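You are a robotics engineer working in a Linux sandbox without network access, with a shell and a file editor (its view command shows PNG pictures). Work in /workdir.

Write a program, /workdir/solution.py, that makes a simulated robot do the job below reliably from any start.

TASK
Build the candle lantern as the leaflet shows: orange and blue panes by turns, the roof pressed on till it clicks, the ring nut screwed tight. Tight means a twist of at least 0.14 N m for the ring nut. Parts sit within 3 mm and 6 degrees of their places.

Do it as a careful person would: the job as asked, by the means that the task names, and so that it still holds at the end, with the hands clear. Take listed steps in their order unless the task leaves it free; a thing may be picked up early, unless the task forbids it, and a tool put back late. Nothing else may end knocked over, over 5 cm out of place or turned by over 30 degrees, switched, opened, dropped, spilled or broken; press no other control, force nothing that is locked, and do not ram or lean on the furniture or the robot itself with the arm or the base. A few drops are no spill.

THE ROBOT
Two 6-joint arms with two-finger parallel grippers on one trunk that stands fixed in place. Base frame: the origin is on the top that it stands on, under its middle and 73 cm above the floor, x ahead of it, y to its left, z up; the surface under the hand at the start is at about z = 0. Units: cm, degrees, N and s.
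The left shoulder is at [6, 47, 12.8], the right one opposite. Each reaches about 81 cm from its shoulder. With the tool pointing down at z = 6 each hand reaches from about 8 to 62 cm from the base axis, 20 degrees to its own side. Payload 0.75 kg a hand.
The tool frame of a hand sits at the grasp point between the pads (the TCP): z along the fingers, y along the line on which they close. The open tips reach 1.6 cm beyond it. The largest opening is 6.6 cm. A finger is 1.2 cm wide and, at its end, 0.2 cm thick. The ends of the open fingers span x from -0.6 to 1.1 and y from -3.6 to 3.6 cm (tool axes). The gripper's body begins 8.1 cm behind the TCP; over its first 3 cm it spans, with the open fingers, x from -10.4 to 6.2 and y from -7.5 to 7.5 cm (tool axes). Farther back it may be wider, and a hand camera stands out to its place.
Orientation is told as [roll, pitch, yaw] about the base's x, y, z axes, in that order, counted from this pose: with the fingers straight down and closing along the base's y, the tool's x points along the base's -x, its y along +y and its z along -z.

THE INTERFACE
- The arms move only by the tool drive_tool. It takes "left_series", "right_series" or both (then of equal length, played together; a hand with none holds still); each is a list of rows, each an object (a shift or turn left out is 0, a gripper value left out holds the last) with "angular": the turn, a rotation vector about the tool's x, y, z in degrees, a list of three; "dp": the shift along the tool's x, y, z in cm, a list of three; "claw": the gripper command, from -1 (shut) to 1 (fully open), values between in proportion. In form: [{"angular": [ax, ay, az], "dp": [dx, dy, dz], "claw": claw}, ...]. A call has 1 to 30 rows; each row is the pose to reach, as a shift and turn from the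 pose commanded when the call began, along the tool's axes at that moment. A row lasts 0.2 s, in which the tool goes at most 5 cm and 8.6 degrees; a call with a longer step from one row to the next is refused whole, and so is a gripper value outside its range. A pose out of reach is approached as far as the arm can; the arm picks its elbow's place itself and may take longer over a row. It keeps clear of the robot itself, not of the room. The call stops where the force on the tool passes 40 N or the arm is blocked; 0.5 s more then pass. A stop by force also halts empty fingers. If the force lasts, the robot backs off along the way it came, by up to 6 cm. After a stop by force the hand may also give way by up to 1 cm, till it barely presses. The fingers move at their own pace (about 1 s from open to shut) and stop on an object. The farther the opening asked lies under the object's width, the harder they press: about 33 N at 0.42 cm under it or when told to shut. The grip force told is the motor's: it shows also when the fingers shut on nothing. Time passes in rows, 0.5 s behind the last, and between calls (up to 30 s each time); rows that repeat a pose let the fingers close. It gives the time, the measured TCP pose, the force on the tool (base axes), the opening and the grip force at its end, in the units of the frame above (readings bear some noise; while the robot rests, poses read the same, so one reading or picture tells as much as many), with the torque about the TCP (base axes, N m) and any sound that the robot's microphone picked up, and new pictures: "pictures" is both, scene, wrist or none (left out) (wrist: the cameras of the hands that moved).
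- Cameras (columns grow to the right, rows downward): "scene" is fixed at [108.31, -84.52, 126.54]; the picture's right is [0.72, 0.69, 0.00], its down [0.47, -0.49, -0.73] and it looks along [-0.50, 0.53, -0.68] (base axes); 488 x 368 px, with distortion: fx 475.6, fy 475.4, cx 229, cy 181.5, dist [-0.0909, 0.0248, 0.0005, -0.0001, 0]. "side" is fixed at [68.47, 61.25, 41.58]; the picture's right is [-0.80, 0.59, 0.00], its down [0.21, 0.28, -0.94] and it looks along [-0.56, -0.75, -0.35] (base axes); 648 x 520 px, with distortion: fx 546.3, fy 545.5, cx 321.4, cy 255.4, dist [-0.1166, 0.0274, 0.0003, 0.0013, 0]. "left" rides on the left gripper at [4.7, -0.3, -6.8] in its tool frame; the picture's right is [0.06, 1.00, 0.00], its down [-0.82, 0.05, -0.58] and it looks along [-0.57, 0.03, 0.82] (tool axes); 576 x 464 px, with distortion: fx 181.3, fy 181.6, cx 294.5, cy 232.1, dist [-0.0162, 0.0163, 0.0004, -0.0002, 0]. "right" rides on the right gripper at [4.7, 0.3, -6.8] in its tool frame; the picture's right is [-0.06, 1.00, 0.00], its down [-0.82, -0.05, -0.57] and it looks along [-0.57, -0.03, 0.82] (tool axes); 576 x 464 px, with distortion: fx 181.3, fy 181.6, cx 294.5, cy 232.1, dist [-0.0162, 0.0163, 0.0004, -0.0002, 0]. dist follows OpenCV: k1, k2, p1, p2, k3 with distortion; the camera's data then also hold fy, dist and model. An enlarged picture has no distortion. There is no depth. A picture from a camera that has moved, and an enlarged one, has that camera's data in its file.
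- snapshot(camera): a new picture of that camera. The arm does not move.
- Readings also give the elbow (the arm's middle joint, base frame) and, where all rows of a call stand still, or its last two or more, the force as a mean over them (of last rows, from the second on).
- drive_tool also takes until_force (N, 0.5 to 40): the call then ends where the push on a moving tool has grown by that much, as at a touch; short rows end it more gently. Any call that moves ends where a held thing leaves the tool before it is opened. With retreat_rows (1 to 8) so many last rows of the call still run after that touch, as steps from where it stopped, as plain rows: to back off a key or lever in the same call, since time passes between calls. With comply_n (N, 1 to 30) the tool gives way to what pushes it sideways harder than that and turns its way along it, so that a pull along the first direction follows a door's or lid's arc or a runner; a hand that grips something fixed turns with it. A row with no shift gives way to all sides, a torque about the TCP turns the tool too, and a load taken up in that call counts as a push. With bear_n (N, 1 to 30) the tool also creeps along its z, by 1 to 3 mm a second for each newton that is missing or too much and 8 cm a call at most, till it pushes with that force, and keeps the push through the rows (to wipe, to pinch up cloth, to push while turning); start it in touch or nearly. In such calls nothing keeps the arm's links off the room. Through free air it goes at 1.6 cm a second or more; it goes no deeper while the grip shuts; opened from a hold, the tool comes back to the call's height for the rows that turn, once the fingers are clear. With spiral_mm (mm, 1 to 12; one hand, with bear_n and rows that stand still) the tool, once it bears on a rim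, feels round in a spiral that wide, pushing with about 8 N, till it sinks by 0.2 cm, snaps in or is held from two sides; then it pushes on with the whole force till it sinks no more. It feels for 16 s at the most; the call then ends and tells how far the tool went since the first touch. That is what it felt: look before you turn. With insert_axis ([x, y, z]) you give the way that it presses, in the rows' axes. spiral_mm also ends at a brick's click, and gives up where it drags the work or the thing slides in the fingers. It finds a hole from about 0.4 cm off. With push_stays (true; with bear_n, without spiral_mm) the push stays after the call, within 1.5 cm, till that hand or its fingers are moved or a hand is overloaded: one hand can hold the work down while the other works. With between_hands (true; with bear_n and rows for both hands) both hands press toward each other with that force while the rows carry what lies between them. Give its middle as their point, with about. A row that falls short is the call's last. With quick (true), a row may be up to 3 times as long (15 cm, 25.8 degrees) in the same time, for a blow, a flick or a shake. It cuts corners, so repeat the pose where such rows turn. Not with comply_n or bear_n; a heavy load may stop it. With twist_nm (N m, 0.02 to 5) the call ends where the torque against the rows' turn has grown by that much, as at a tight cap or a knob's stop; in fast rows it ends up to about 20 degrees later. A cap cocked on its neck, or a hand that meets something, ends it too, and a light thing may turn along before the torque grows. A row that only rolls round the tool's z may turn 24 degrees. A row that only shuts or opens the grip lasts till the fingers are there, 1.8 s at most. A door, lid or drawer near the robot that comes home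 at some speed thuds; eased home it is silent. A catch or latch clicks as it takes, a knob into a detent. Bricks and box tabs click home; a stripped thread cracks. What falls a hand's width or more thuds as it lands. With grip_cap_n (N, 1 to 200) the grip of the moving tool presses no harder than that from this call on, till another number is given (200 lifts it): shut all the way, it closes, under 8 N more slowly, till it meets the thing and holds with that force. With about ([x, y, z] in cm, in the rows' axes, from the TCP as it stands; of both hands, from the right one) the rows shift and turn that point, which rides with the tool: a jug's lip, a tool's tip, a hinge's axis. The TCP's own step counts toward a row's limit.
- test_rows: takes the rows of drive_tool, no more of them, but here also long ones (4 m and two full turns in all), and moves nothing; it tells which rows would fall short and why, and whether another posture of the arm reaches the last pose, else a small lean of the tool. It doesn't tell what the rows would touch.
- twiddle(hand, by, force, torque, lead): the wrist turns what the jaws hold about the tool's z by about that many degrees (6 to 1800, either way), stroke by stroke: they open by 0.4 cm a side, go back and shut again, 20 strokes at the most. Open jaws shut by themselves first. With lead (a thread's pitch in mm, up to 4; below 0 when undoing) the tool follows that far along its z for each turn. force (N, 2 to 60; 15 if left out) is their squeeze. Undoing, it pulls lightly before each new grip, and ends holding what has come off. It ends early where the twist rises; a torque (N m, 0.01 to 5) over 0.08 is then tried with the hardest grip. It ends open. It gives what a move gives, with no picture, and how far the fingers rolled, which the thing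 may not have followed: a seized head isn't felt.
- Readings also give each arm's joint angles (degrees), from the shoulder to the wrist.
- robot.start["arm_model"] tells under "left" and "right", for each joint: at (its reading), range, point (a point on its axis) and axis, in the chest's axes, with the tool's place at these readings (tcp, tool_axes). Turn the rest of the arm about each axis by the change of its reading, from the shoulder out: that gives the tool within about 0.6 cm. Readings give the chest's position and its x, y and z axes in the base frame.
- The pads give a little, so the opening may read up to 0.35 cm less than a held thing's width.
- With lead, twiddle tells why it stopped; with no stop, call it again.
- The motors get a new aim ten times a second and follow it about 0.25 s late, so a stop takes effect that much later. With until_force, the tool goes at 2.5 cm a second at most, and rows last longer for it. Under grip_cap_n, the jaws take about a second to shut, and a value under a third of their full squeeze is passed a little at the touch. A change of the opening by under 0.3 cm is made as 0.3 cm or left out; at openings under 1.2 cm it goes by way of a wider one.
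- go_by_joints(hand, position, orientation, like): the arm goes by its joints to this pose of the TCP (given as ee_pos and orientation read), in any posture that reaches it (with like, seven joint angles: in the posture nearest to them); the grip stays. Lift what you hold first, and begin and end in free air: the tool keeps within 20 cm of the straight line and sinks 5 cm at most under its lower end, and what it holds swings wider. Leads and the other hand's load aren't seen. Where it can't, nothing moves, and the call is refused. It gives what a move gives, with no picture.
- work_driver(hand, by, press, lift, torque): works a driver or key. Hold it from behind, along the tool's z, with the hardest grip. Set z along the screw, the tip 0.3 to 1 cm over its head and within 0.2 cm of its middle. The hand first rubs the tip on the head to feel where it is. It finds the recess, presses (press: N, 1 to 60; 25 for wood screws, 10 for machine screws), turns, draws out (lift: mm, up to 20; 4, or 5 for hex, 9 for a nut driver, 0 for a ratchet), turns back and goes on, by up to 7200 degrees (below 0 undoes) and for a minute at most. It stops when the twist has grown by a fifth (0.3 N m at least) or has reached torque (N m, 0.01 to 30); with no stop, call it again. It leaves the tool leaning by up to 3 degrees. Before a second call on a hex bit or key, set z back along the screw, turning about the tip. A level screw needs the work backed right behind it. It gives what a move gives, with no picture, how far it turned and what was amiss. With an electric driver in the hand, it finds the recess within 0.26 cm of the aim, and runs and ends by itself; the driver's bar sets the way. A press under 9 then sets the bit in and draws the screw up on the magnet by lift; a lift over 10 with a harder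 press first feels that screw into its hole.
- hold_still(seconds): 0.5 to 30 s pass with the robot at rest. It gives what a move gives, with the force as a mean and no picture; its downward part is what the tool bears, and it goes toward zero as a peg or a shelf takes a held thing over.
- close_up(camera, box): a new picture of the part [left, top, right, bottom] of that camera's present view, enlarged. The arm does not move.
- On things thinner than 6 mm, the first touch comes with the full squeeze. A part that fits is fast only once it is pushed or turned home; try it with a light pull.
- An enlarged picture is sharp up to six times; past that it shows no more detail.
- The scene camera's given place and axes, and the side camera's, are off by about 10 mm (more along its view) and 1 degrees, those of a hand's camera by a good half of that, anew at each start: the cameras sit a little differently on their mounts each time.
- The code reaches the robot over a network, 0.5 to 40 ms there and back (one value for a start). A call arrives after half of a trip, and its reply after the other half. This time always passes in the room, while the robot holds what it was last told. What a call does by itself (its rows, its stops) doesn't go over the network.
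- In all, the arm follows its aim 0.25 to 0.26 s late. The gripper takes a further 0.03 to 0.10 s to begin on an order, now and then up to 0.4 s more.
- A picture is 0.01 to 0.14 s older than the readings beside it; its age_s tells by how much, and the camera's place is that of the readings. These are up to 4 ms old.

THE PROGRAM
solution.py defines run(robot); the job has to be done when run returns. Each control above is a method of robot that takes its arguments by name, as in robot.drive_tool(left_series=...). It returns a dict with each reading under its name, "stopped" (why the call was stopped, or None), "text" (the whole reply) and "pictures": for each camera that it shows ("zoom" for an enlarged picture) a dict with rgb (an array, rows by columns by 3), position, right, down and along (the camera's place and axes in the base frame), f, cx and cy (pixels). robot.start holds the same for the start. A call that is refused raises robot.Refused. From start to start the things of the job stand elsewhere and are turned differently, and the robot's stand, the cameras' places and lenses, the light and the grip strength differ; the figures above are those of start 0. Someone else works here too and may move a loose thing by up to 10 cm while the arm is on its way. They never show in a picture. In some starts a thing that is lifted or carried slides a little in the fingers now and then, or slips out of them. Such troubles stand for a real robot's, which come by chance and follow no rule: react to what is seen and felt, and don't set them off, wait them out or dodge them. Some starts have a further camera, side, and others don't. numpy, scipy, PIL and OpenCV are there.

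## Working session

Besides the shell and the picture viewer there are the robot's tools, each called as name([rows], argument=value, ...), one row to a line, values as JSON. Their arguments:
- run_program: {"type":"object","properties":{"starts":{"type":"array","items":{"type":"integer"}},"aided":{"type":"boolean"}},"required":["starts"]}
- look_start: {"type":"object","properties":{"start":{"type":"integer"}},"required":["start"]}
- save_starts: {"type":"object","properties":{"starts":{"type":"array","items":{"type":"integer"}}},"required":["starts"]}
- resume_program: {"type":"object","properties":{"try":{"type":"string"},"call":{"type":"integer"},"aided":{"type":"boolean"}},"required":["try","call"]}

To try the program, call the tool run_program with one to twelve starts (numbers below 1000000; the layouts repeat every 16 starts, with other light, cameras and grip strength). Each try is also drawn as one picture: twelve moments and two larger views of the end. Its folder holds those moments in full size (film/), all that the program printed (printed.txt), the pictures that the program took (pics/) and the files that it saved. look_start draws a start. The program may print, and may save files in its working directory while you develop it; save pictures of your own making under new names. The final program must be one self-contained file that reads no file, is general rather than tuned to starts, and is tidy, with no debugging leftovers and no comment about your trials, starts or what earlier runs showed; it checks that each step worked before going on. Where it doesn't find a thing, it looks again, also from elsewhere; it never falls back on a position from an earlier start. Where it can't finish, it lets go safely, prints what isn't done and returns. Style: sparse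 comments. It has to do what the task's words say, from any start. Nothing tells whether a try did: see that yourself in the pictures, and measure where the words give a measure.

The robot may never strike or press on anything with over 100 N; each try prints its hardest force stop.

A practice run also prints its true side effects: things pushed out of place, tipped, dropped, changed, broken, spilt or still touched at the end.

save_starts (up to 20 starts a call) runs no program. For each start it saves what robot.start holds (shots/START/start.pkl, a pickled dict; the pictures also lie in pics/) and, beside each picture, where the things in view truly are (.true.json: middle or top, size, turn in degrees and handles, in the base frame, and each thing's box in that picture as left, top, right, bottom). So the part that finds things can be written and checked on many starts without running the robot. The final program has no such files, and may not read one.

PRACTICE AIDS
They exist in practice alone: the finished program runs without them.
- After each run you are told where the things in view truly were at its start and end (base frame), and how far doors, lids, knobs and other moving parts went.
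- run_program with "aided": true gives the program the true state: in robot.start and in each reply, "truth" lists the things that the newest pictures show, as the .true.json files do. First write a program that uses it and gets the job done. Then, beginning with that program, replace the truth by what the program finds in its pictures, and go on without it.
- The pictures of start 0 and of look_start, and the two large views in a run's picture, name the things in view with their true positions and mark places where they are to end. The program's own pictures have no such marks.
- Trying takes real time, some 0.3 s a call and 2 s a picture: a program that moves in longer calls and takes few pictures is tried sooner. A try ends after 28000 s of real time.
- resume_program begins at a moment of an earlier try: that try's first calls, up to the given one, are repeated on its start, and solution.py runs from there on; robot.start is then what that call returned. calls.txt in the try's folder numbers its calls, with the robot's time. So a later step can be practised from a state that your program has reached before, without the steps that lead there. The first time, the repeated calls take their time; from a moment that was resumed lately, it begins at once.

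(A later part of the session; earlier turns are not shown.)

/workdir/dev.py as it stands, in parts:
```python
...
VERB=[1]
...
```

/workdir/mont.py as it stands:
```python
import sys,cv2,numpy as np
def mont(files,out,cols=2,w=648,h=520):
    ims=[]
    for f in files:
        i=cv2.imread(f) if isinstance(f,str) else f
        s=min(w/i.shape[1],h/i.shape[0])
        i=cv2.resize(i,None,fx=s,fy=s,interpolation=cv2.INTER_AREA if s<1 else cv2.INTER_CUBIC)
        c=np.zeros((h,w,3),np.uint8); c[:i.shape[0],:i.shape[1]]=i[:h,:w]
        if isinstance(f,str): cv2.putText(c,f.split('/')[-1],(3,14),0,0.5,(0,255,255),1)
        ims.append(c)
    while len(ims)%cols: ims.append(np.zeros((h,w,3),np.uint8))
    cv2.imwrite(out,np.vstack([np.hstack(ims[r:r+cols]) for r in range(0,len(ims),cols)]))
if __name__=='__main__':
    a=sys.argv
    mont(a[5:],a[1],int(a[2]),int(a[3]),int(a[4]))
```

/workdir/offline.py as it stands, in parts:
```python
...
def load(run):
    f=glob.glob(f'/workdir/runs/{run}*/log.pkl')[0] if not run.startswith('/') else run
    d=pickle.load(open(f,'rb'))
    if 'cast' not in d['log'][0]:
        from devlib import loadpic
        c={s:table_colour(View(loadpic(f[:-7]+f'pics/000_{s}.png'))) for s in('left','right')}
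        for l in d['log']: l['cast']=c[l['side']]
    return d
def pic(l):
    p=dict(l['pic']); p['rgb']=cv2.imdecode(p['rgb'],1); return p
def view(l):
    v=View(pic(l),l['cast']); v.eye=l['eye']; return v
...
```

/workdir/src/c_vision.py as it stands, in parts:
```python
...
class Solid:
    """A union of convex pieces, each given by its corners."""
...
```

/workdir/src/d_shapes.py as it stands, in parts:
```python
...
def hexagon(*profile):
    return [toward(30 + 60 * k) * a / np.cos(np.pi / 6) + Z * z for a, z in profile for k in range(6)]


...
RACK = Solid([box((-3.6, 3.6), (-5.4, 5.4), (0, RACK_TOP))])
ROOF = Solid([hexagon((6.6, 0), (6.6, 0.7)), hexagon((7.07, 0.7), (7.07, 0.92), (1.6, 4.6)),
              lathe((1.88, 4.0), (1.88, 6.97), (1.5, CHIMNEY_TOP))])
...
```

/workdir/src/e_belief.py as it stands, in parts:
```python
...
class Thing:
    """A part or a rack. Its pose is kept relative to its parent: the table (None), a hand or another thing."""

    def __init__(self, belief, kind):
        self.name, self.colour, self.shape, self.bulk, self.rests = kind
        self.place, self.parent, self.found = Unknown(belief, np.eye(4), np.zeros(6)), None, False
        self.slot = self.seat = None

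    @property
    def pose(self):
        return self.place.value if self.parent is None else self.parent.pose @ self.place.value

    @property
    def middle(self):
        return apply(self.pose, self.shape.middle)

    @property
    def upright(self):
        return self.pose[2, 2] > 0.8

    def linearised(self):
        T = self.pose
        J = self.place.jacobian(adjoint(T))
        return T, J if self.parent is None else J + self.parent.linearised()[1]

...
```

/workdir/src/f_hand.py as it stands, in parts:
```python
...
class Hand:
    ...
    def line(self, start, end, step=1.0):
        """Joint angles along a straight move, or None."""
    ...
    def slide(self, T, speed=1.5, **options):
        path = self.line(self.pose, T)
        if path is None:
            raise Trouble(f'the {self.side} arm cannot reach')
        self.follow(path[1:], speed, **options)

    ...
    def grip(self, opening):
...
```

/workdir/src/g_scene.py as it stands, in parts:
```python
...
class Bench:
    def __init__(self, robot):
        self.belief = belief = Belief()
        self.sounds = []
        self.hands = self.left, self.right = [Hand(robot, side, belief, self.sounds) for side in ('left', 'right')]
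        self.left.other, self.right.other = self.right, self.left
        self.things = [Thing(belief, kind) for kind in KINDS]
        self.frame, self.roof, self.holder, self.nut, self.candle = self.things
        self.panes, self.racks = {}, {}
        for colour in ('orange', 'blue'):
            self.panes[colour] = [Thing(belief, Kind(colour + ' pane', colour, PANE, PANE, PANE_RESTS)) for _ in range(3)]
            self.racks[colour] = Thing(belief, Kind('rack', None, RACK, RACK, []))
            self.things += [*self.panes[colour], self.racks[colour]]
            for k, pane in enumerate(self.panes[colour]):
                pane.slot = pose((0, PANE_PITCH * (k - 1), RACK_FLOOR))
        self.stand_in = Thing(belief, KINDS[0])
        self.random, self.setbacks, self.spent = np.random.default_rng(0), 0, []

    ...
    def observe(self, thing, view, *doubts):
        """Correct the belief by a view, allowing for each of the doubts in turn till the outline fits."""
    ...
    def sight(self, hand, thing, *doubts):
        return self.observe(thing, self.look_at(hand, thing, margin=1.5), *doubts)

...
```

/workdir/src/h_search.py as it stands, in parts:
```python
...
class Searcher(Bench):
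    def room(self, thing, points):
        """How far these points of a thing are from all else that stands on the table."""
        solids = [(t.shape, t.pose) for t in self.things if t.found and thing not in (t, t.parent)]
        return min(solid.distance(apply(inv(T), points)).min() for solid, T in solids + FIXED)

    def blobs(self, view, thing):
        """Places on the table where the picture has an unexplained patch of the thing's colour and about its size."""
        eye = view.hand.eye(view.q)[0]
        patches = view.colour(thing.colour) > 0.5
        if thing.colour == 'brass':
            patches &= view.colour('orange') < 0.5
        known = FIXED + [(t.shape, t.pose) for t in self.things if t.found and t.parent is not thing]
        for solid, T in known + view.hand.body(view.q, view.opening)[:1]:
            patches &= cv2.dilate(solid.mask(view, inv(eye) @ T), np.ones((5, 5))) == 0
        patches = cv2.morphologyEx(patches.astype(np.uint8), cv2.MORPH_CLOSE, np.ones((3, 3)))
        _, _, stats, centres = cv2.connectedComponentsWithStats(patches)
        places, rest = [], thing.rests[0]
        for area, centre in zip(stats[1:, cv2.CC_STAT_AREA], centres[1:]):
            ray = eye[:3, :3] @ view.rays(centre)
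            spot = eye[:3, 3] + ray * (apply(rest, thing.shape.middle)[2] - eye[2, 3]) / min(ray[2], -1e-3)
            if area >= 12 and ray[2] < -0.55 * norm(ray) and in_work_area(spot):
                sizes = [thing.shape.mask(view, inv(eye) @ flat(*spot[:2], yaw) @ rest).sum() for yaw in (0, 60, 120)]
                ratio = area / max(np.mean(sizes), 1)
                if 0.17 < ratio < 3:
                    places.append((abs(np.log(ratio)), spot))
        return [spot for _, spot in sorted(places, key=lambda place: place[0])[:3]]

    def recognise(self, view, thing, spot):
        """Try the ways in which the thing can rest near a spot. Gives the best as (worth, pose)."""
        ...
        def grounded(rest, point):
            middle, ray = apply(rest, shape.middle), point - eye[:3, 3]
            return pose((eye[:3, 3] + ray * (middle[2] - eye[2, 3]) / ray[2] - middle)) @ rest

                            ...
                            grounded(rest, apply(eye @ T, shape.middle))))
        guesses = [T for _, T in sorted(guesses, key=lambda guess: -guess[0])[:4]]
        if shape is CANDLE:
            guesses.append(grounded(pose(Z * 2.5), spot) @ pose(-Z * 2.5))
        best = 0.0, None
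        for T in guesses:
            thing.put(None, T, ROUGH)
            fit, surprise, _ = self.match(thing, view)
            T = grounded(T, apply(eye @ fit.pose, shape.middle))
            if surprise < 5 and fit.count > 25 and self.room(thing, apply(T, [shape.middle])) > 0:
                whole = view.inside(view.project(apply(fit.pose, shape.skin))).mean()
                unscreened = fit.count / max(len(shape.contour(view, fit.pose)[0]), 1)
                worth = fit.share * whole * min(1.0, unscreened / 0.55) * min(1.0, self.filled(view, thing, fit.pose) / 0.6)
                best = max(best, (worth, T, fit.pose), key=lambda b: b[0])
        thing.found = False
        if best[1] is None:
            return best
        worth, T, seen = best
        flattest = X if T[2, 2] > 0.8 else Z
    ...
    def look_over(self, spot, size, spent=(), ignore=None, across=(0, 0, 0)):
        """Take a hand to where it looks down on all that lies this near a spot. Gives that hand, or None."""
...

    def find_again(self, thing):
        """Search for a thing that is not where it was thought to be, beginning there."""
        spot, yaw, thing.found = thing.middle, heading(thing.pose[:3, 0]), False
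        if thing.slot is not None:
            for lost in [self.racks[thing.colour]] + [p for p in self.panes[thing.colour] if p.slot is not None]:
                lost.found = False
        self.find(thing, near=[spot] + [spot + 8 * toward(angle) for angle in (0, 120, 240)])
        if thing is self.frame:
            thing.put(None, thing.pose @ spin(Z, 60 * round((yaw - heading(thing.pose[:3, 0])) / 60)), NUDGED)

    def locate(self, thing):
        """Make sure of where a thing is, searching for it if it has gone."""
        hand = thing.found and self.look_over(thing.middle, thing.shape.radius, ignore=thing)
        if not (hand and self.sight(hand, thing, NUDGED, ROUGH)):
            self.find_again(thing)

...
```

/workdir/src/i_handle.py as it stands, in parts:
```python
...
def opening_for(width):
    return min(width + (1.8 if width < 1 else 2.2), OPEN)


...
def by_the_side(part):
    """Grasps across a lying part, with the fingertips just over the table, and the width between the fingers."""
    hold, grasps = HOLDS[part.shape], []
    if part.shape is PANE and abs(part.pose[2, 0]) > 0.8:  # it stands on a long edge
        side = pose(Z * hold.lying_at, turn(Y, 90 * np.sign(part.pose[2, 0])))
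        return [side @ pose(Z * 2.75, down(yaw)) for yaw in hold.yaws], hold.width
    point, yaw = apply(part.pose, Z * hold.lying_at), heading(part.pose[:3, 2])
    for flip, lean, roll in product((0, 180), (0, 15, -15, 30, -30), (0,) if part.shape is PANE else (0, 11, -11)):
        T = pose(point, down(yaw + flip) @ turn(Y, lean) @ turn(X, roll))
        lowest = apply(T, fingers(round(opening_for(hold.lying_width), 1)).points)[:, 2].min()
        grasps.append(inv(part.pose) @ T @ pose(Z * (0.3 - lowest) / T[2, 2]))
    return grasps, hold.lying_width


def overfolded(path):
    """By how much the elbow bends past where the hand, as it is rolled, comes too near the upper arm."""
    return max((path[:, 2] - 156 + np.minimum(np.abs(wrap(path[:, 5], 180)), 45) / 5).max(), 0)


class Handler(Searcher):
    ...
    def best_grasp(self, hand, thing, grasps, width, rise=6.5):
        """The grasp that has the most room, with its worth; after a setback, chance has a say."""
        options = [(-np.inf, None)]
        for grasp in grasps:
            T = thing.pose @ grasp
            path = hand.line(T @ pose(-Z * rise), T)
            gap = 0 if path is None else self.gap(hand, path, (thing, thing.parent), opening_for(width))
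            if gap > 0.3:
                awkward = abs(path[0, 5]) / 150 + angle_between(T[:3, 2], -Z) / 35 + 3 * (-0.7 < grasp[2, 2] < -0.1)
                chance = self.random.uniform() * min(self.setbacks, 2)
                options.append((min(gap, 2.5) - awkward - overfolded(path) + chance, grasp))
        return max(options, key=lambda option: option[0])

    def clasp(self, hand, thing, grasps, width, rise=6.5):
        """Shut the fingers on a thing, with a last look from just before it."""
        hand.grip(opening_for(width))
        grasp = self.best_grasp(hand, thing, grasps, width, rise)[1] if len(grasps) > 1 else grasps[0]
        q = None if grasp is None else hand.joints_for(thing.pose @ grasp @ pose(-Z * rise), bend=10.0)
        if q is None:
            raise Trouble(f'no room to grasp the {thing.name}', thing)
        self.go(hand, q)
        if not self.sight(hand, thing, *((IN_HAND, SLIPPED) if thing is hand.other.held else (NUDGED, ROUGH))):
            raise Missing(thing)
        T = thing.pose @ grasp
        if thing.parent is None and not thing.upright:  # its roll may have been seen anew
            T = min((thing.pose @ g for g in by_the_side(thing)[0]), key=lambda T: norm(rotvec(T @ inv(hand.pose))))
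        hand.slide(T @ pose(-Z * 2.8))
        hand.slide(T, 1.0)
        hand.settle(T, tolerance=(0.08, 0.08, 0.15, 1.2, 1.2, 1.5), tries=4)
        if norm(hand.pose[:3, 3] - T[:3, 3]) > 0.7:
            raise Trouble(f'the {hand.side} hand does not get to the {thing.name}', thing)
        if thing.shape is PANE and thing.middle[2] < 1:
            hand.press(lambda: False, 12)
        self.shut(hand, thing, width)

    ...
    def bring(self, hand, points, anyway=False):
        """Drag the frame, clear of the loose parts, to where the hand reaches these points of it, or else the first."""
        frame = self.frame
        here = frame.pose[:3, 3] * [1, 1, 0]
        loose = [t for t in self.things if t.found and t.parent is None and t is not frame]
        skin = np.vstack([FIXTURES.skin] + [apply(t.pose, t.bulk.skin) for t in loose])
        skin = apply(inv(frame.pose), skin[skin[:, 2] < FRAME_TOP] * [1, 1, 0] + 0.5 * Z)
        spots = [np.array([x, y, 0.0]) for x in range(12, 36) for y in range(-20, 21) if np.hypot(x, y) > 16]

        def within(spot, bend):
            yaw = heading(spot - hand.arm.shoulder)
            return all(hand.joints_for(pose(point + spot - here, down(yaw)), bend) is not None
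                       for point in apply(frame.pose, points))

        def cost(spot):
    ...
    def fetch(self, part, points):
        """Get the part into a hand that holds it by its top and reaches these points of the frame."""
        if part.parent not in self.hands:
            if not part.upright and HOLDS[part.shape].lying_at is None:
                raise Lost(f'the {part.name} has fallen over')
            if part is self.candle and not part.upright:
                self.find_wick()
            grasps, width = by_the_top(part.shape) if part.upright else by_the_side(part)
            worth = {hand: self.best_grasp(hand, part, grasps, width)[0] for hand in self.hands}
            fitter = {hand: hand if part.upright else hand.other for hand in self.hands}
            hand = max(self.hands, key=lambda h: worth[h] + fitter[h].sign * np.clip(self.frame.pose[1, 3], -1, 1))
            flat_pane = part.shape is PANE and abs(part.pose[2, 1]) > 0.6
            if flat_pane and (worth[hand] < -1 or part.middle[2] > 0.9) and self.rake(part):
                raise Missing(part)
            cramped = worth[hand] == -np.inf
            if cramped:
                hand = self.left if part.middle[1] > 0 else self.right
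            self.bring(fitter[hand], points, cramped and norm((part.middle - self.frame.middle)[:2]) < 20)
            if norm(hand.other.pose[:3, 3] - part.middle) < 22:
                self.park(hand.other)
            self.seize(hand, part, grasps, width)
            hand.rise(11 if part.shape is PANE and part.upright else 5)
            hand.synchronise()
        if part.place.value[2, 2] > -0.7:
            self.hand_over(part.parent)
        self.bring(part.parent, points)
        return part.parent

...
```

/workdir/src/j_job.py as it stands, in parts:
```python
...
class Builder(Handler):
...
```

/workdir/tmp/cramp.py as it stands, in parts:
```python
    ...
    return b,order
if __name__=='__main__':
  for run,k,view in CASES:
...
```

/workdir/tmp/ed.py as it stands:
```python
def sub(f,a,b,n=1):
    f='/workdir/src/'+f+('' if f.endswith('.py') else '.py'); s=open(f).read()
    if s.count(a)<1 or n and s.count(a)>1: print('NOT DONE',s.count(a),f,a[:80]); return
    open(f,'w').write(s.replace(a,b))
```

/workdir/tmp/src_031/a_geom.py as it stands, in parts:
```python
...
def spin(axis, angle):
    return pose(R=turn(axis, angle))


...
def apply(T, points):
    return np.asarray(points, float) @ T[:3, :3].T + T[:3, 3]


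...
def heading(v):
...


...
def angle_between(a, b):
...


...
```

View /workdir/tmp/m3.png

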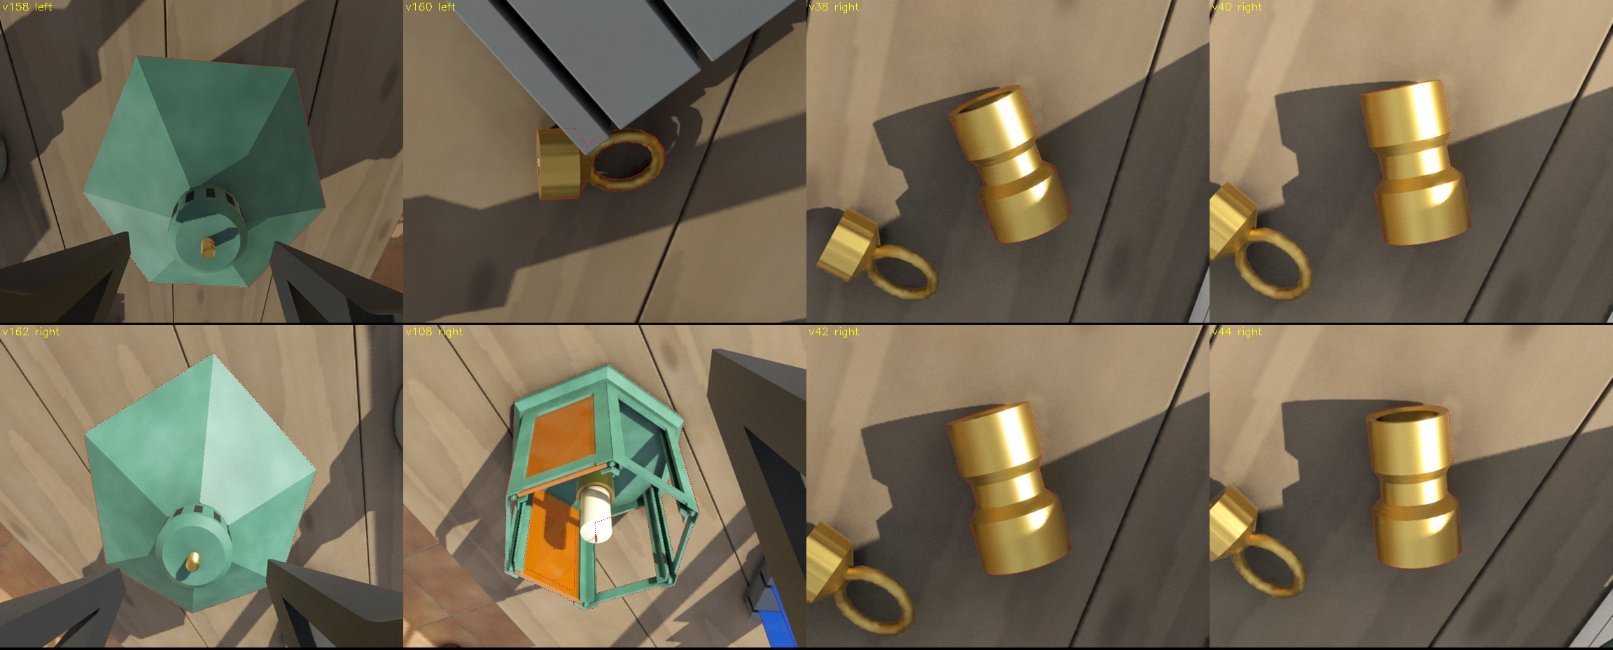

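```bash
cd /workdir && rm -rf tmp/src_034 && cp -r src tmp/src_034 && cat tmp/ed.py && cat > tmp/e1.py <<'E'
import sys; sys.path.insert(0,'/workdir/tmp')
from ed import sub
sub('i_handle','''        """The grasp that has the most room, with its worth; after a setback, chance has a say."""
        options = [(-np.inf, None)]
        for grasp in grasps:
            T = thing.pose @ grasp
            path = hand.line(T @ pose(-Z * rise), T)
            gap = 0 if path is None else self.gap(hand, path, (thing, thing.parent), opening_for(width))
            if gap > 0.3:
                awkward = abs(path[0, 5]) / 150 + angle_between(T[:3, 2], -Z) / 35 + 3 * (-0.7 < grasp[2, 2] < -0.1)
                chance = self.random.uniform() * min(self.setbacks, 2)
                options.append((min(gap, 2.5) - awkward - overfolded(path) + chance, grasp))
        return max(options, key=lambda option: option[0])
''','''        """The grasp that has the most room, as (worth, grasp, opening); after a setback, chance has a say.

        Where there is no room, the fingers open less, and a standing part may be taken aslant.
        """
        aslant = [grasp @ spin(Y, lean) for grasp in grasps for lean in (25, -25) if thing.upright and thing.parent is None]
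        narrow, options = min(width + 0.8, OPEN), []
        for choice, opening, least, worth in ((grasps, opening_for(width), 0.3, 0), (grasps + aslant, narrow, 0.1, -3)):
            for grasp in choice:
                T = thing.pose @ grasp
                path = hand.line(T @ pose(-Z * rise), T)
                gap = 0 if path is None else self.gap(hand, path, (thing, thing.parent), opening)
                if gap > least:
                    awkward = abs(path[0, 5]) / 150 + angle_between(T[:3, 2], -Z) / 35 + 3 * (-0.95 < grasp[2, 2] < -0.1)
                    chance = self.random.uniform() * min(self.setbacks, 2)
                    options.append((worth + min(gap, 2.5) - awkward - overfolded(path) + chance, grasp, opening))
            if options:
                return max(options, key=lambda option: option[0])
        return -np.inf, None, narrow
''')
sub('i_handle','''        hand.grip(opening_for(width))
        grasp = self.best_grasp(hand, thing, grasps, width, rise)[1] if len(grasps) > 1 else grasps[0]
''','''        hand.grip(opening_for(width))
        _, grasp, opening = self.best_grasp(hand, thing, grasps, width, rise) if len(grasps) > 1 else (0, grasps[0], OPEN)
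''')
sub('i_handle','''        hand.slide(T @ pose(-Z * 2.8))
''','''        if opening < opening_for(width):
            hand.grip(opening)
        hand.slide(T @ pose(-Z * 2.8))
''')
sub('i_handle','if thing.shape is PANE and thing.middle[2] < 1:','if thing.shape is PANE and thing.middle[2] < thing.ground + 1:')
sub('i_handle','''pose(Z * (0.3 - lowest) / T[2, 2])''','''pose(Z * (part.ground + 0.32 - lowest) / T[2, 2])''')
sub('i_handle','with the fingertips just over the table, and','with the fingertips just over the ground, and')
sub('i_handle','part.middle[2] > 0.9) and self.rake','part.middle[2] > part.ground + 0.9) and self.rake')
sub('e_belief','''    def linearised(self):
        T = self.pose
''','''    @property
    def ground(self):
        """The height of what it rests on: the table or a rack."""
        return RACK_TOP if apply(self.pose, self.shape.points)[:, 2].min() > RACK_TOP / 2 else 0.0

    def linearised(self):
        T = self.pose
''')
sub('h_search','''for t in self.things if t.found and t.parent is not thing]
        for solid, T in known''','''for t in self.things
                         if t.found and t.parent is not thing and (t.colour or thing.shape is not PANE)]
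        for solid, T in known''')
sub('h_search','''            T = grounded(T, apply(eye @ fit.pose, shape.middle))
            if surprise < 5 and fit.count > 25 and self.room(thing, apply(T, [shape.middle])) > 0:
''','''            middle = apply(eye @ fit.pose, shape.middle)
            T = grounded(T, middle)
            if surprise < 5 and fit.count > 25 and self.room(thing, middle[None] + 0.5 * Z) > 0:
''')
sub('h_search','''    def find_again(self, thing):
        """Search for a thing that is not where it was thought to be, beginning there."""
        spot, yaw, thing.found = thing.middle, heading(thing.pose[:3, 0]), False
''','''    def is_seen(self, thing, *doubts):
        hand = self.look_over(thing.middle, thing.shape.radius, ignore=thing)
        return hand is not None and self.sight(hand, thing, *doubts)

    def back_in_rack(self, pane):
        """Whether a pane that slipped over a free slot of its rack stands in that slot."""
        rack, taken = self.racks[pane.colour], [p.slot for p in self.panes[pane.colour]]
        for slot in SLOTS:
            if all(slot is not other for other in taken) and norm((rack.pose @ slot - pane.pose)[:2, 3]) < PANE_PITCH / 2:
                pane.put(None, rack.pose @ slot, NUDGED)
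                pane.slot = slot if self.is_seen(pane, NUDGED) or self.is_seen(pane, NUDGED) else None
        return pane.slot is not None

    def find_again(self, thing):
        """Search for a thing that is not where it was thought to be, beginning there."""
        if thing.shape is PANE and thing.slot is None and self.back_in_rack(thing):
            return
        spot, yaw, thing.found = thing.middle, heading(thing.pose[:3, 0]), False
''')
sub('h_search','''        hand = thing.found and self.look_over(thing.middle, thing.shape.radius, ignore=thing)
        if not (hand and self.sight(hand, thing, NUDGED, ROUGH)):
''','''        if not (thing.found and self.is_seen(thing, NUDGED, ROUGH)):
''')
sub('g_scene','''            for k, pane in enumerate(self.panes[colour]):
                pane.slot = pose((0, PANE_PITCH * (k - 1), RACK_FLOOR))
''','''            for pane, slot in zip(self.panes[colour], SLOTS):
                pane.slot = slot
''')
sub('d_shapes','''ROOF = Solid([hexagon((6.6, 0)''','''SLOTS = [pose((0, PANE_PITCH * k, RACK_FLOOR)) for k in (-1, 0, 1)]
ROOF = Solid([hexagon((6.6, 0)''')
E
python3 tmp/e1.py; cat src/c_vision.py | sed -n 150,269p; cat offline.py
```

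```text
def sub(f,a,b,n=1):
    f='/workdir/src/'+f+('' if f.endswith('.py') else '.py'); s=open(f).read()
    if s.count(a)<1 or n and s.count(a)>1: print('NOT DONE',s.count(a),f,a[:80]); return
    open(f,'w').write(s.replace(a,b))
        ends = np.cumsum(np.minimum(length, 1000))
        marks = np.arange(spacing / 2, ends[-1], spacing)
        k = np.searchsorted(ends, marks)
        share = 1 - (ends[k] - marks) / np.minimum(length[k], 1000)
        a, b = a[k], b[k]
        share = share * points[a, 2] / (share * points[a, 2] + (1 - share) * points[b, 2])
        own = self.points[a] + (self.points[b] - self.points[a]) * share[:, None]
        seen = apply(T, own)
        at = view.project(seen)
        normal = along[k][:, ::-1] * [1, -1] / length[k, None]
        keep = view.inside(at, 3) & (seen[:, 2] > 0.5)
        if keep.any():
            keep[keep] = sample(mask, at[keep, None] + normal[keep, None] * np.array([[1.6], [3.0]])).max(1) < 0.3
        return own[keep], at[keep], normal[keep], mask


def peak(curves):
    """Sub-sample place of each row's maximum."""
    k = np.clip(curves.argmax(1), 1, curves.shape[1] - 2)
    before, top, after = (curves[np.arange(len(k)), k + i] for i in (-1, 0, 1))
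    bend = np.minimum(before - 2 * top + after, -1e-6)
    return k + np.clip(0.5 * (before - after) / bend, -1, 1), top


def edge_curves(view, solid, T, colour, hidden, reach):
    """Points on the silhouette, with how much of an edge the picture shows at each step along their normals."""
    own, at, normal, mask = solid.contour(view, T)
    step = max(1.0, reach / 10)
    if len(own):
        beside = view.rays(at[:, None] + normal[:, None] * np.array([[-3.0], [3.0]]) * step) * apply(T, own)[:, 2, None, None]
        keep = ~hidden(beside.reshape(-1, 3), T).reshape(-1, 2).any(1)
        own, at, normal = own[keep], at[keep], normal[keep]
    if len(own) < 8:
        return None
    shifts, half = int(np.ceil(reach / step)) + 1, 4 if reach < 4 else 7
    line = at[:, None] + normal[:, None] * step * np.arange(-shifts - half, shifts + half + 1)[:, None]
    template = sample(mask, line[:, shifts:shifts + 2 * half + 1])
    template[:, half - 1:half + 2] = [1, 0.5, 0]
    window = np.exp(-(np.arange(-half, half + 1) / (0.7 * half)) ** 2)
    template = (template - (template @ window / window.sum())[:, None]) * window
    template /= np.abs(template).sum(1, keepdims=True) / 2

    def correlate(image, kernel):
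        profiles = np.lib.stride_tricks.sliding_window_view(sample(image, line), 2 * half + 1, axis=1)
        return np.einsum('ns...k,nk->ns...', profiles, kernel)

    if colour == 'wax':
        change = norm(correlate(np.dstack([1.2 * view.light, 6 * view.red, 4 * view.blue]), template), axis=2)
        curves = np.tanh(change) * correlate(view.colour('pale'), np.maximum(template, 0)) ** 2
    else:
        curves = correlate(view.colour(colour), template)
    return own, at, normal, curves, step


def consensus(curves, slopes, offset, stiffness):
    """The small change of pose that puts the most points on edges."""
    random, (count, width) = np.random.default_rng(0), curves.shape
    votes = np.pad(np.tanh(curves / 0.45), ((0, 0), (1, 1))) * min(1.0, 40 / count)
    best, spread = np.zeros(6), np.linalg.inv(stiffness + slopes.T @ slopes / count / (width / 4) ** 2)
    for _ in range(4):
        steps = np.vstack([best, best + random.standard_normal((400, 6)) @ np.linalg.cholesky(spread).T])
        places = np.clip(np.round(steps @ slopes.T + (width + 1) / 2), 0, width + 1).astype(int)
        score = votes[np.arange(count), places].sum(1) - 0.5 * ((steps + offset) @ stiffness * (steps + offset)).sum(1)
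        elite = steps[np.argsort(-score)[:16]]
        best, spread = elite[0], 0.8 * np.cov(elite.T) + 0.1 * spread
    return best


def fit_outline(view, solid, start, colour, hidden, prior, spread, reach):
    """Refine a solid's pose in the camera's axes; `spread` is the prior's covariance in the solid's own axes."""
    stiffness = np.eye(7) / 0.6 ** 2
    stiffness[:6, :6] = np.linalg.inv(spread)
    T, swell = start, 0.0
    grain = np.clip(view.f / max(apply(T, solid.middle)[2], 3.0) / 28, 1.0, 2.0)
    ratio = max(reach / (3 * grain), 1.3)

    def slopes():
        seen = apply(T, own)
        slope = view.f / seen[:, 2:] * np.c_[normal, -(normal * seen[:, :2]).sum(1) / seen[:, 2]] @ T[:3, :3]
        return np.c_[slope, np.radians(np.cross(own, slope)), np.ones(len(own))]

    for stage, reach in enumerate(3 * grain * np.r_[np.geomspace(ratio, 1, 2 + int(2.5 * np.log(ratio))), 1]):
        edges = edge_curves(view, solid, T, colour, hidden, reach)
        if edges is None:
            return Fit(T, np.zeros((6, 6)), 0.0, 0)
        own, at, normal, curves, step = edges
        count, half = len(own), curves.shape[1] // 2
        expected, scale = np.zeros(count), reach / 3.75
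        if reach > 5 and stage < 2:
            J = slopes()[:, :6] / step
            guess = consensus(curves, J, unscrew(inv(prior) @ T), stiffness[:6, :6])
            T, expected, scale = T @ screw(guess), J @ guess, 0.6 * scale
        place, strength = peak(curves / (1 + (0.8 * (np.arange(-half, half + 1) - expected[:, None]) / half) ** 2))
        found = at + normal * ((place - half) * step)[:, None]
        trust = ramp(strength, 0.3, 0.15) * min(1.0, 80 / count)
        for _ in range(4):
            miss, J = ((found - view.project(apply(T, own))) * normal).sum(1) - swell, slopes()
            weight = trust / (scale ** 2 + miss ** 2)
            information = J.T @ (J * weight[:, None])
            offset = np.r_[unscrew(inv(prior) @ T), swell]
            change = np.linalg.solve(information + stiffness, J.T @ (weight * miss) - stiffness @ offset)
            T, swell = T @ screw(change[:6]), swell + change[6]
    share = np.mean((strength > 0.25) & (np.abs(miss) < 1.8 * grain))
    shared = information[6, :6]
    return Fit(T, information[:6, :6] - np.outer(shared, shared) / (information + stiffness)[6, 6], share, count)


def overlap_shift(view, solid, T, image, reach):
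    """Swing the solid about the camera to where its mask best covers the colour."""
    shrink = max(1.0, reach / 25)
    small = dict(dsize=None, fx=1 / shrink, fy=1 / shrink, interpolation=cv2.INTER_AREA)
    mask = cv2.resize(solid.mask(view, T).astype(np.float32), **small)
    if mask.sum() < 1:
        return T, 0.0
    pad = int(reach / shrink)
    gain = cv2.copyMakeBorder(cv2.resize(image - 0.4, **small), pad, pad, pad, pad, cv2.BORDER_CONSTANT)
    _, best, _, place = cv2.minMaxLoc(cv2.matchTemplate(gain, mask, cv2.TM_CCORR))
    middle = apply(T, solid.middle)
    moved = view.rays(view.project(middle) + (np.array(place) - pad) * shrink)
    return pose(R=align(middle, moved)) @ T, best * shrink ** 2
from dev import *
from devlib import overlay
from mont import mont
def load(run):
    f=glob.glob(f'/workdir/runs/{run}*/log.pkl')[0] if not run.startswith('/') else run
    d=pickle.load(open(f,'rb'))
    if 'cast' not in d['log'][0]:
        from devlib import loadpic
        c={s:table_colour(View(loadpic(f[:-7]+f'pics/000_{s}.png'))) for s in('left','right')}
        for l in d['log']: l['cast']=c[l['side']]
    return d
def pic(l):
    p=dict(l['pic']); p['rgb']=cv2.imdecode(p['rgb'],1); return p
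def view(l):
    v=View(pic(l),l['cast']); v.eye=l['eye']; return v
TRIO=Solid([np.maximum(apply(pose((0,4*k,.6)),PANE.points),(-9,-9,2.6)) for k in(-1,0,1)])
SHAPES=[FRAME,ROOF,HOLDER,NUT,CANDLE]+([PANE]*3+[RACK])*2+[TRIO,LANTERN]  # runs >= 020
def draw(l,scale=1,which=None,fits=False):
    v=view(l); items=[(SHAPES[i],inv(l['eye'])@T) for i,T in l['things'].items() if which is None or i in which]
    if fits: items=[(SHAPES[f[0]],f[1]) for f in l.get('fits',[])]
    return overlay(v,items,scale)
COLOURS=['green','green','brass','brass','wax']+['orange']*3+[None]+['blue']*3+[None]
def screens(l,i,d=None):
    sol=[(fingers(round(l['opening'],1)),l['tool']),(FIXTURES,np.eye(4))]+[(SHAPES[k],T) for k,T in l['things'].items() if k!=i]
    if d and 'other' in l and len(list(d['cal'].values())[0])>3:
        o='left' if l['side']=='right' else 'right'; off,_,_,base=d['cal'][o]
        T=base@Kinematics((6,47*(1 if o=='left' else -1),12.8)).forward(l['other'][0]+off)
        sol+=[(fingers(round(l['other'][1],1)),T),(PALM,T)]
    sol=[(s,inv(T)@l['eye']) for s,T in sol]
    return lambda p: np.any([s.hides(T[:3,3],apply(T,p)) for s,T in sol],axis=0)
def ofit(v,l,i,T,spread,hid):
    shape=SHAPES[i]; scale=v.f/max(apply(T,shape.middle)[2],3); about=adjoint(pose(-shape.middle)); doubt=np.sqrt(np.diag(about@spread@about.T))
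    turning=np.radians(norm(doubt[3:]))*shape.radius*scale; start,reach=T,2*np.hypot(norm(doubt[:3])*scale,turning)
    return fit_outline(v,shape,start,COLOURS[i],hid,T,spread,min(reach,45))
```

```bash
cd /workdir && cat > tmp/replay.py <<'E'
import sys; sys.path.insert(0,'/workdir')
from offline import *
class R:
    class Refused(Exception): pass
    def __init__(s): s.start=pickle.load(open('/workdir/shots/0/start.pkl','rb')); s.calls=0
def setup(d,i):
    l=d['log'][i]; b=Builder(R()); VERB[0]=0
    order=[b.frame,b.roof,b.holder,b.nut,b.candle,*b.panes['orange'],b.racks['orange'],*b.panes['blue'],b.racks['blue']]
    b.belief.covariance*=0.003
    for t in order: t.slot=None
    for k,T in l['things'].items():
        if k<13: order[k].put(None,T,UNTOUCHED)
    for h in b.hands:
        h.offsets.value,h.mount.value,h.lens,h.base.value=d['cal'][h.side]
        h.q=l['q'] if h.side==l['side'] else l['other'][0]; h.opening=l['opening']
    h=b.left if l['side']=='left' else b.right
    h.wobble.value=inv(h.pose)@l['tool']; h.mount.value=inv(h.pose@h.lens)@l['eye']; h.cast=l['cast']
    return b,order,h.view(pic(l))
if __name__=='__main__':
    d=load(sys.argv[1]); k=int(sys.argv[2])
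    for i in range(int(sys.argv[3]),int(sys.argv[4])):
        b,order,v=setup(d,i); t=order[k]
        if k<0: t=[p for c in b.panes for p in b.panes[c] if not p.found][0]
        t.found=False
        for s in b.blobs(v,t):
            w,T=b.recognise(v,t,s); out=''
            if T is not None:
                t.put(None,T,ROUGH); ok=b.observe(t,v); out=(ok,t.middle.round(1),t.pose[2,:3].round(2),t.ground); t.found=False
            print(i,'f%.0f'%v.f,s.round(1),'%.2f'%w,out)
E
python3 tmp/replay.py 034_start117 -1 153 168
```

```text
153 f181 [23.4 27.4  5.6] 0.00 
154 f707 [23.4 26.7  5.6] 1.00 (True, array([25.4, 25.6,  2.9]), array([-0.02,  1.  ,  0.  ]), 2.6)
155 f181 [23.6 28.   5.6] 0.00 
156 f181 [23.6 30.2  5.6] 0.00 
157 f181 [23.2 27.9  5.6] 0.00 
158 f181 [22.8 23.3  5.6] 0.00 
161 f181 [22.3 30.1  5.6] 0.00 
162 f181 [22.7 27.   5.6] 0.00 
163 f181 [24.8 24.7  5.6] 1.00 (True, array([25.3, 25.5,  3. ]), array([0.03, 1.  , 0.03]), 2.6)
166 f181 [23.9 28.7  5.6] 0.00 
167 f181 [24.2 26.6  5.6] 1.00 (True, array([25.4, 25.6,  2.7]), array([0.34, 0.94, 0.09]), 0.0)
```

```bash
cd /workdir && cat tmp/mk.sh && sh tmp/mk.sh l 0 15 2>&1 | cut -c1-200 | tail -40; cmp tmp/drop.py solution.py
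```

```text
#!/bin/bash
# mk.sh mode from to
cd /workdir; a=$2; z=$3; m=$(( (a+z)/2 ))
timeout 570 python3 mock.py $1 $(seq $a $m) > tmp/o1.txt 2>&1 &
timeout 570 python3 mock.py $1 $(seq $((m+1)) $z) > tmp/o2.txt 2>&1; wait
cat tmp/o1.txt tmp/o2.txt | grep -v "is built" | uniq -c | sed 's/Not done: \([^,]*\).*/@\1/; s/^ *//; s/Trying again/T/' | cut -c1-200
1 0  calls 371 looks 86 cpu 26 hold:l hold:r~47 cand:l cand:r~44 drag(21,-6) pane:l~43 drag(19,5) drag(18,2) pane:r~50 roof:l sep64/d37 nut:r nut:l~57
1 1  calls 363 looks 84 cpu 26 hold:r hold:l~59 cand:l~11 cand:r~37 pane:l~47 drag(18,5) drag(19,1) pane:r~50 roof:l sep64/d37 nut:r nut:l~57
1 2  calls 351 looks 81 cpu 24 hold:r~19 hold:l~62 cand:l~11 cand:r~57 drag(19,-3) drag(18,4) pane:l~30 pane:r~63 roof:l sep55/d31 nut:r nut:l~49
1 3  calls 365 looks 84 cpu 26 hold:l~11 hold:r~58 cand:l cand:r~55 drag(21,-4) pane:l~47 drag(19,4) pane:r~48 roof:l sep69/d30 nut:r nut:l~45
1 T: the blue pane is not where it was.
1 4  calls 381 looks 88 cpu 27 hold:r hold:l~51 cand:l~11 cand:r~44 drag(19,-4) pane:l~52 drag(18,5) drag(19,1) pane:r~49 roof:l sep80/d32 nut:r nut:l~49
1 T: no place from which to watch.
7 T: no free way for the right arm.
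1 Giving up: no free way for the right arm. @blue pane 3
1 5  calls 265 looks 67 cpu 24 hold:r hold:l~39 cand:r~11 cand:l~50 drag(26,-6) drag(26,-4) pane:l~53 drag(19,6) drag(24,1) pane:r~50
1 T: the blue pane is not where it was.
1 6  calls 412 looks 94 cpu 26 hold:l~30 hold:r~75 cand:l~11 cand:r~46 drag(30,-2) pane:r~30 pane:l~61 drag(29,10) drag(30,-0) pane:l~15 pane:r~50 drag(30,2) roof:l sep86/d35 drag(30,5) nut:r nut:l~47
1 T: the candle holder is not where it was.
1 7  calls 399 looks 90 cpu 24 hold:r~19 hold:r hold:l~43 cand:l~32 cand:r~59 drag(19,-3) pane:l~47 drag(19,5) drag(19,2) pane:r~48 roof:l sep59/d38 nut:r nut:l~44
1 8  calls 396 looks 90 cpu 28 hold:r~11 hold:l~59 cand:l cand:r~37 drag(24,-2) pane:r~30 pane:l~61 drag(25,8) drag(26,-2) pane:r~57 drag(26,0) roof:l sep67/d35 drag(26,-3) nut:l~11 nut:r~41
1 T: the candle is not where it was.
1 9  calls 418 looks 94 cpu 28 drag(26,-1) hold:r~11 hold:l~59 cand:l~32 cand:l cand:r~51 drag(32,-10) drag(28,-3) pane:l~42 drag(24,7) drag(19,-0) pane:r~50 roof:l sep60/d28 nut:r nut:l~42
1 10  calls 359 looks 84 cpu 27 hold:l~19 hold:r~60 cand:l~11 cand:r~54 pane:r~30 pane:l~61 drag(19,5) drag(19,2) pane:r~45 roof:l sep61/d33 nut:r nut:l~49
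1 T: the candle holder is not where it was.
1 11  calls 395 looks 90 cpu 31 hold:r~32 hold:r hold:l~61 cand:l~11 cand:r~58 drag(21,-4) pane:l~41 drag(19,5) drag(19,2) pane:r~54 roof:l sep80/d32 nut:r nut:l~47
1 T: the candle holder is not where it was.
1 T: the ring nut is not where it was.
1 12  calls 427 looks 96 cpu 27 drag(24,-1) hold:r~19 hold:r hold:l~48 cand:l cand:r~42 drag(25,-6) drag(25,-4) pane:l~47 drag(21,5) pane:r~48 roof:l sep58/d32 nut:r~19 nut:r nut:l~49
1 13  calls 357 looks 82 cpu 28 hold:r hold:l~46 cand:l~18 cand:r~41 pane:l~47 drag(18,4) pane:r~54 roof:l sep74/d35 nut:r~18 nut:l~52
1 14  calls 372 looks 86 cpu 25 drag(16,-4) hold:r~11 hold:l~50 cand:l~11 cand:r~55 pane:l~53 drag(19,5) drag(19,2) pane:r~50 roof:l sep63/d28 nut:r nut:l~47
8 T: no room to grasp the blue pane.
1 Giving up: no room to grasp the blue pane. @blue pane 3
1 15  calls 280 looks 77 cpu 18 drag(20,-3) hold:r hold:l~51 cand:l cand:r~56 drag(19,-5) pane:l~55 drag(19,5) drag(19,-1)
```

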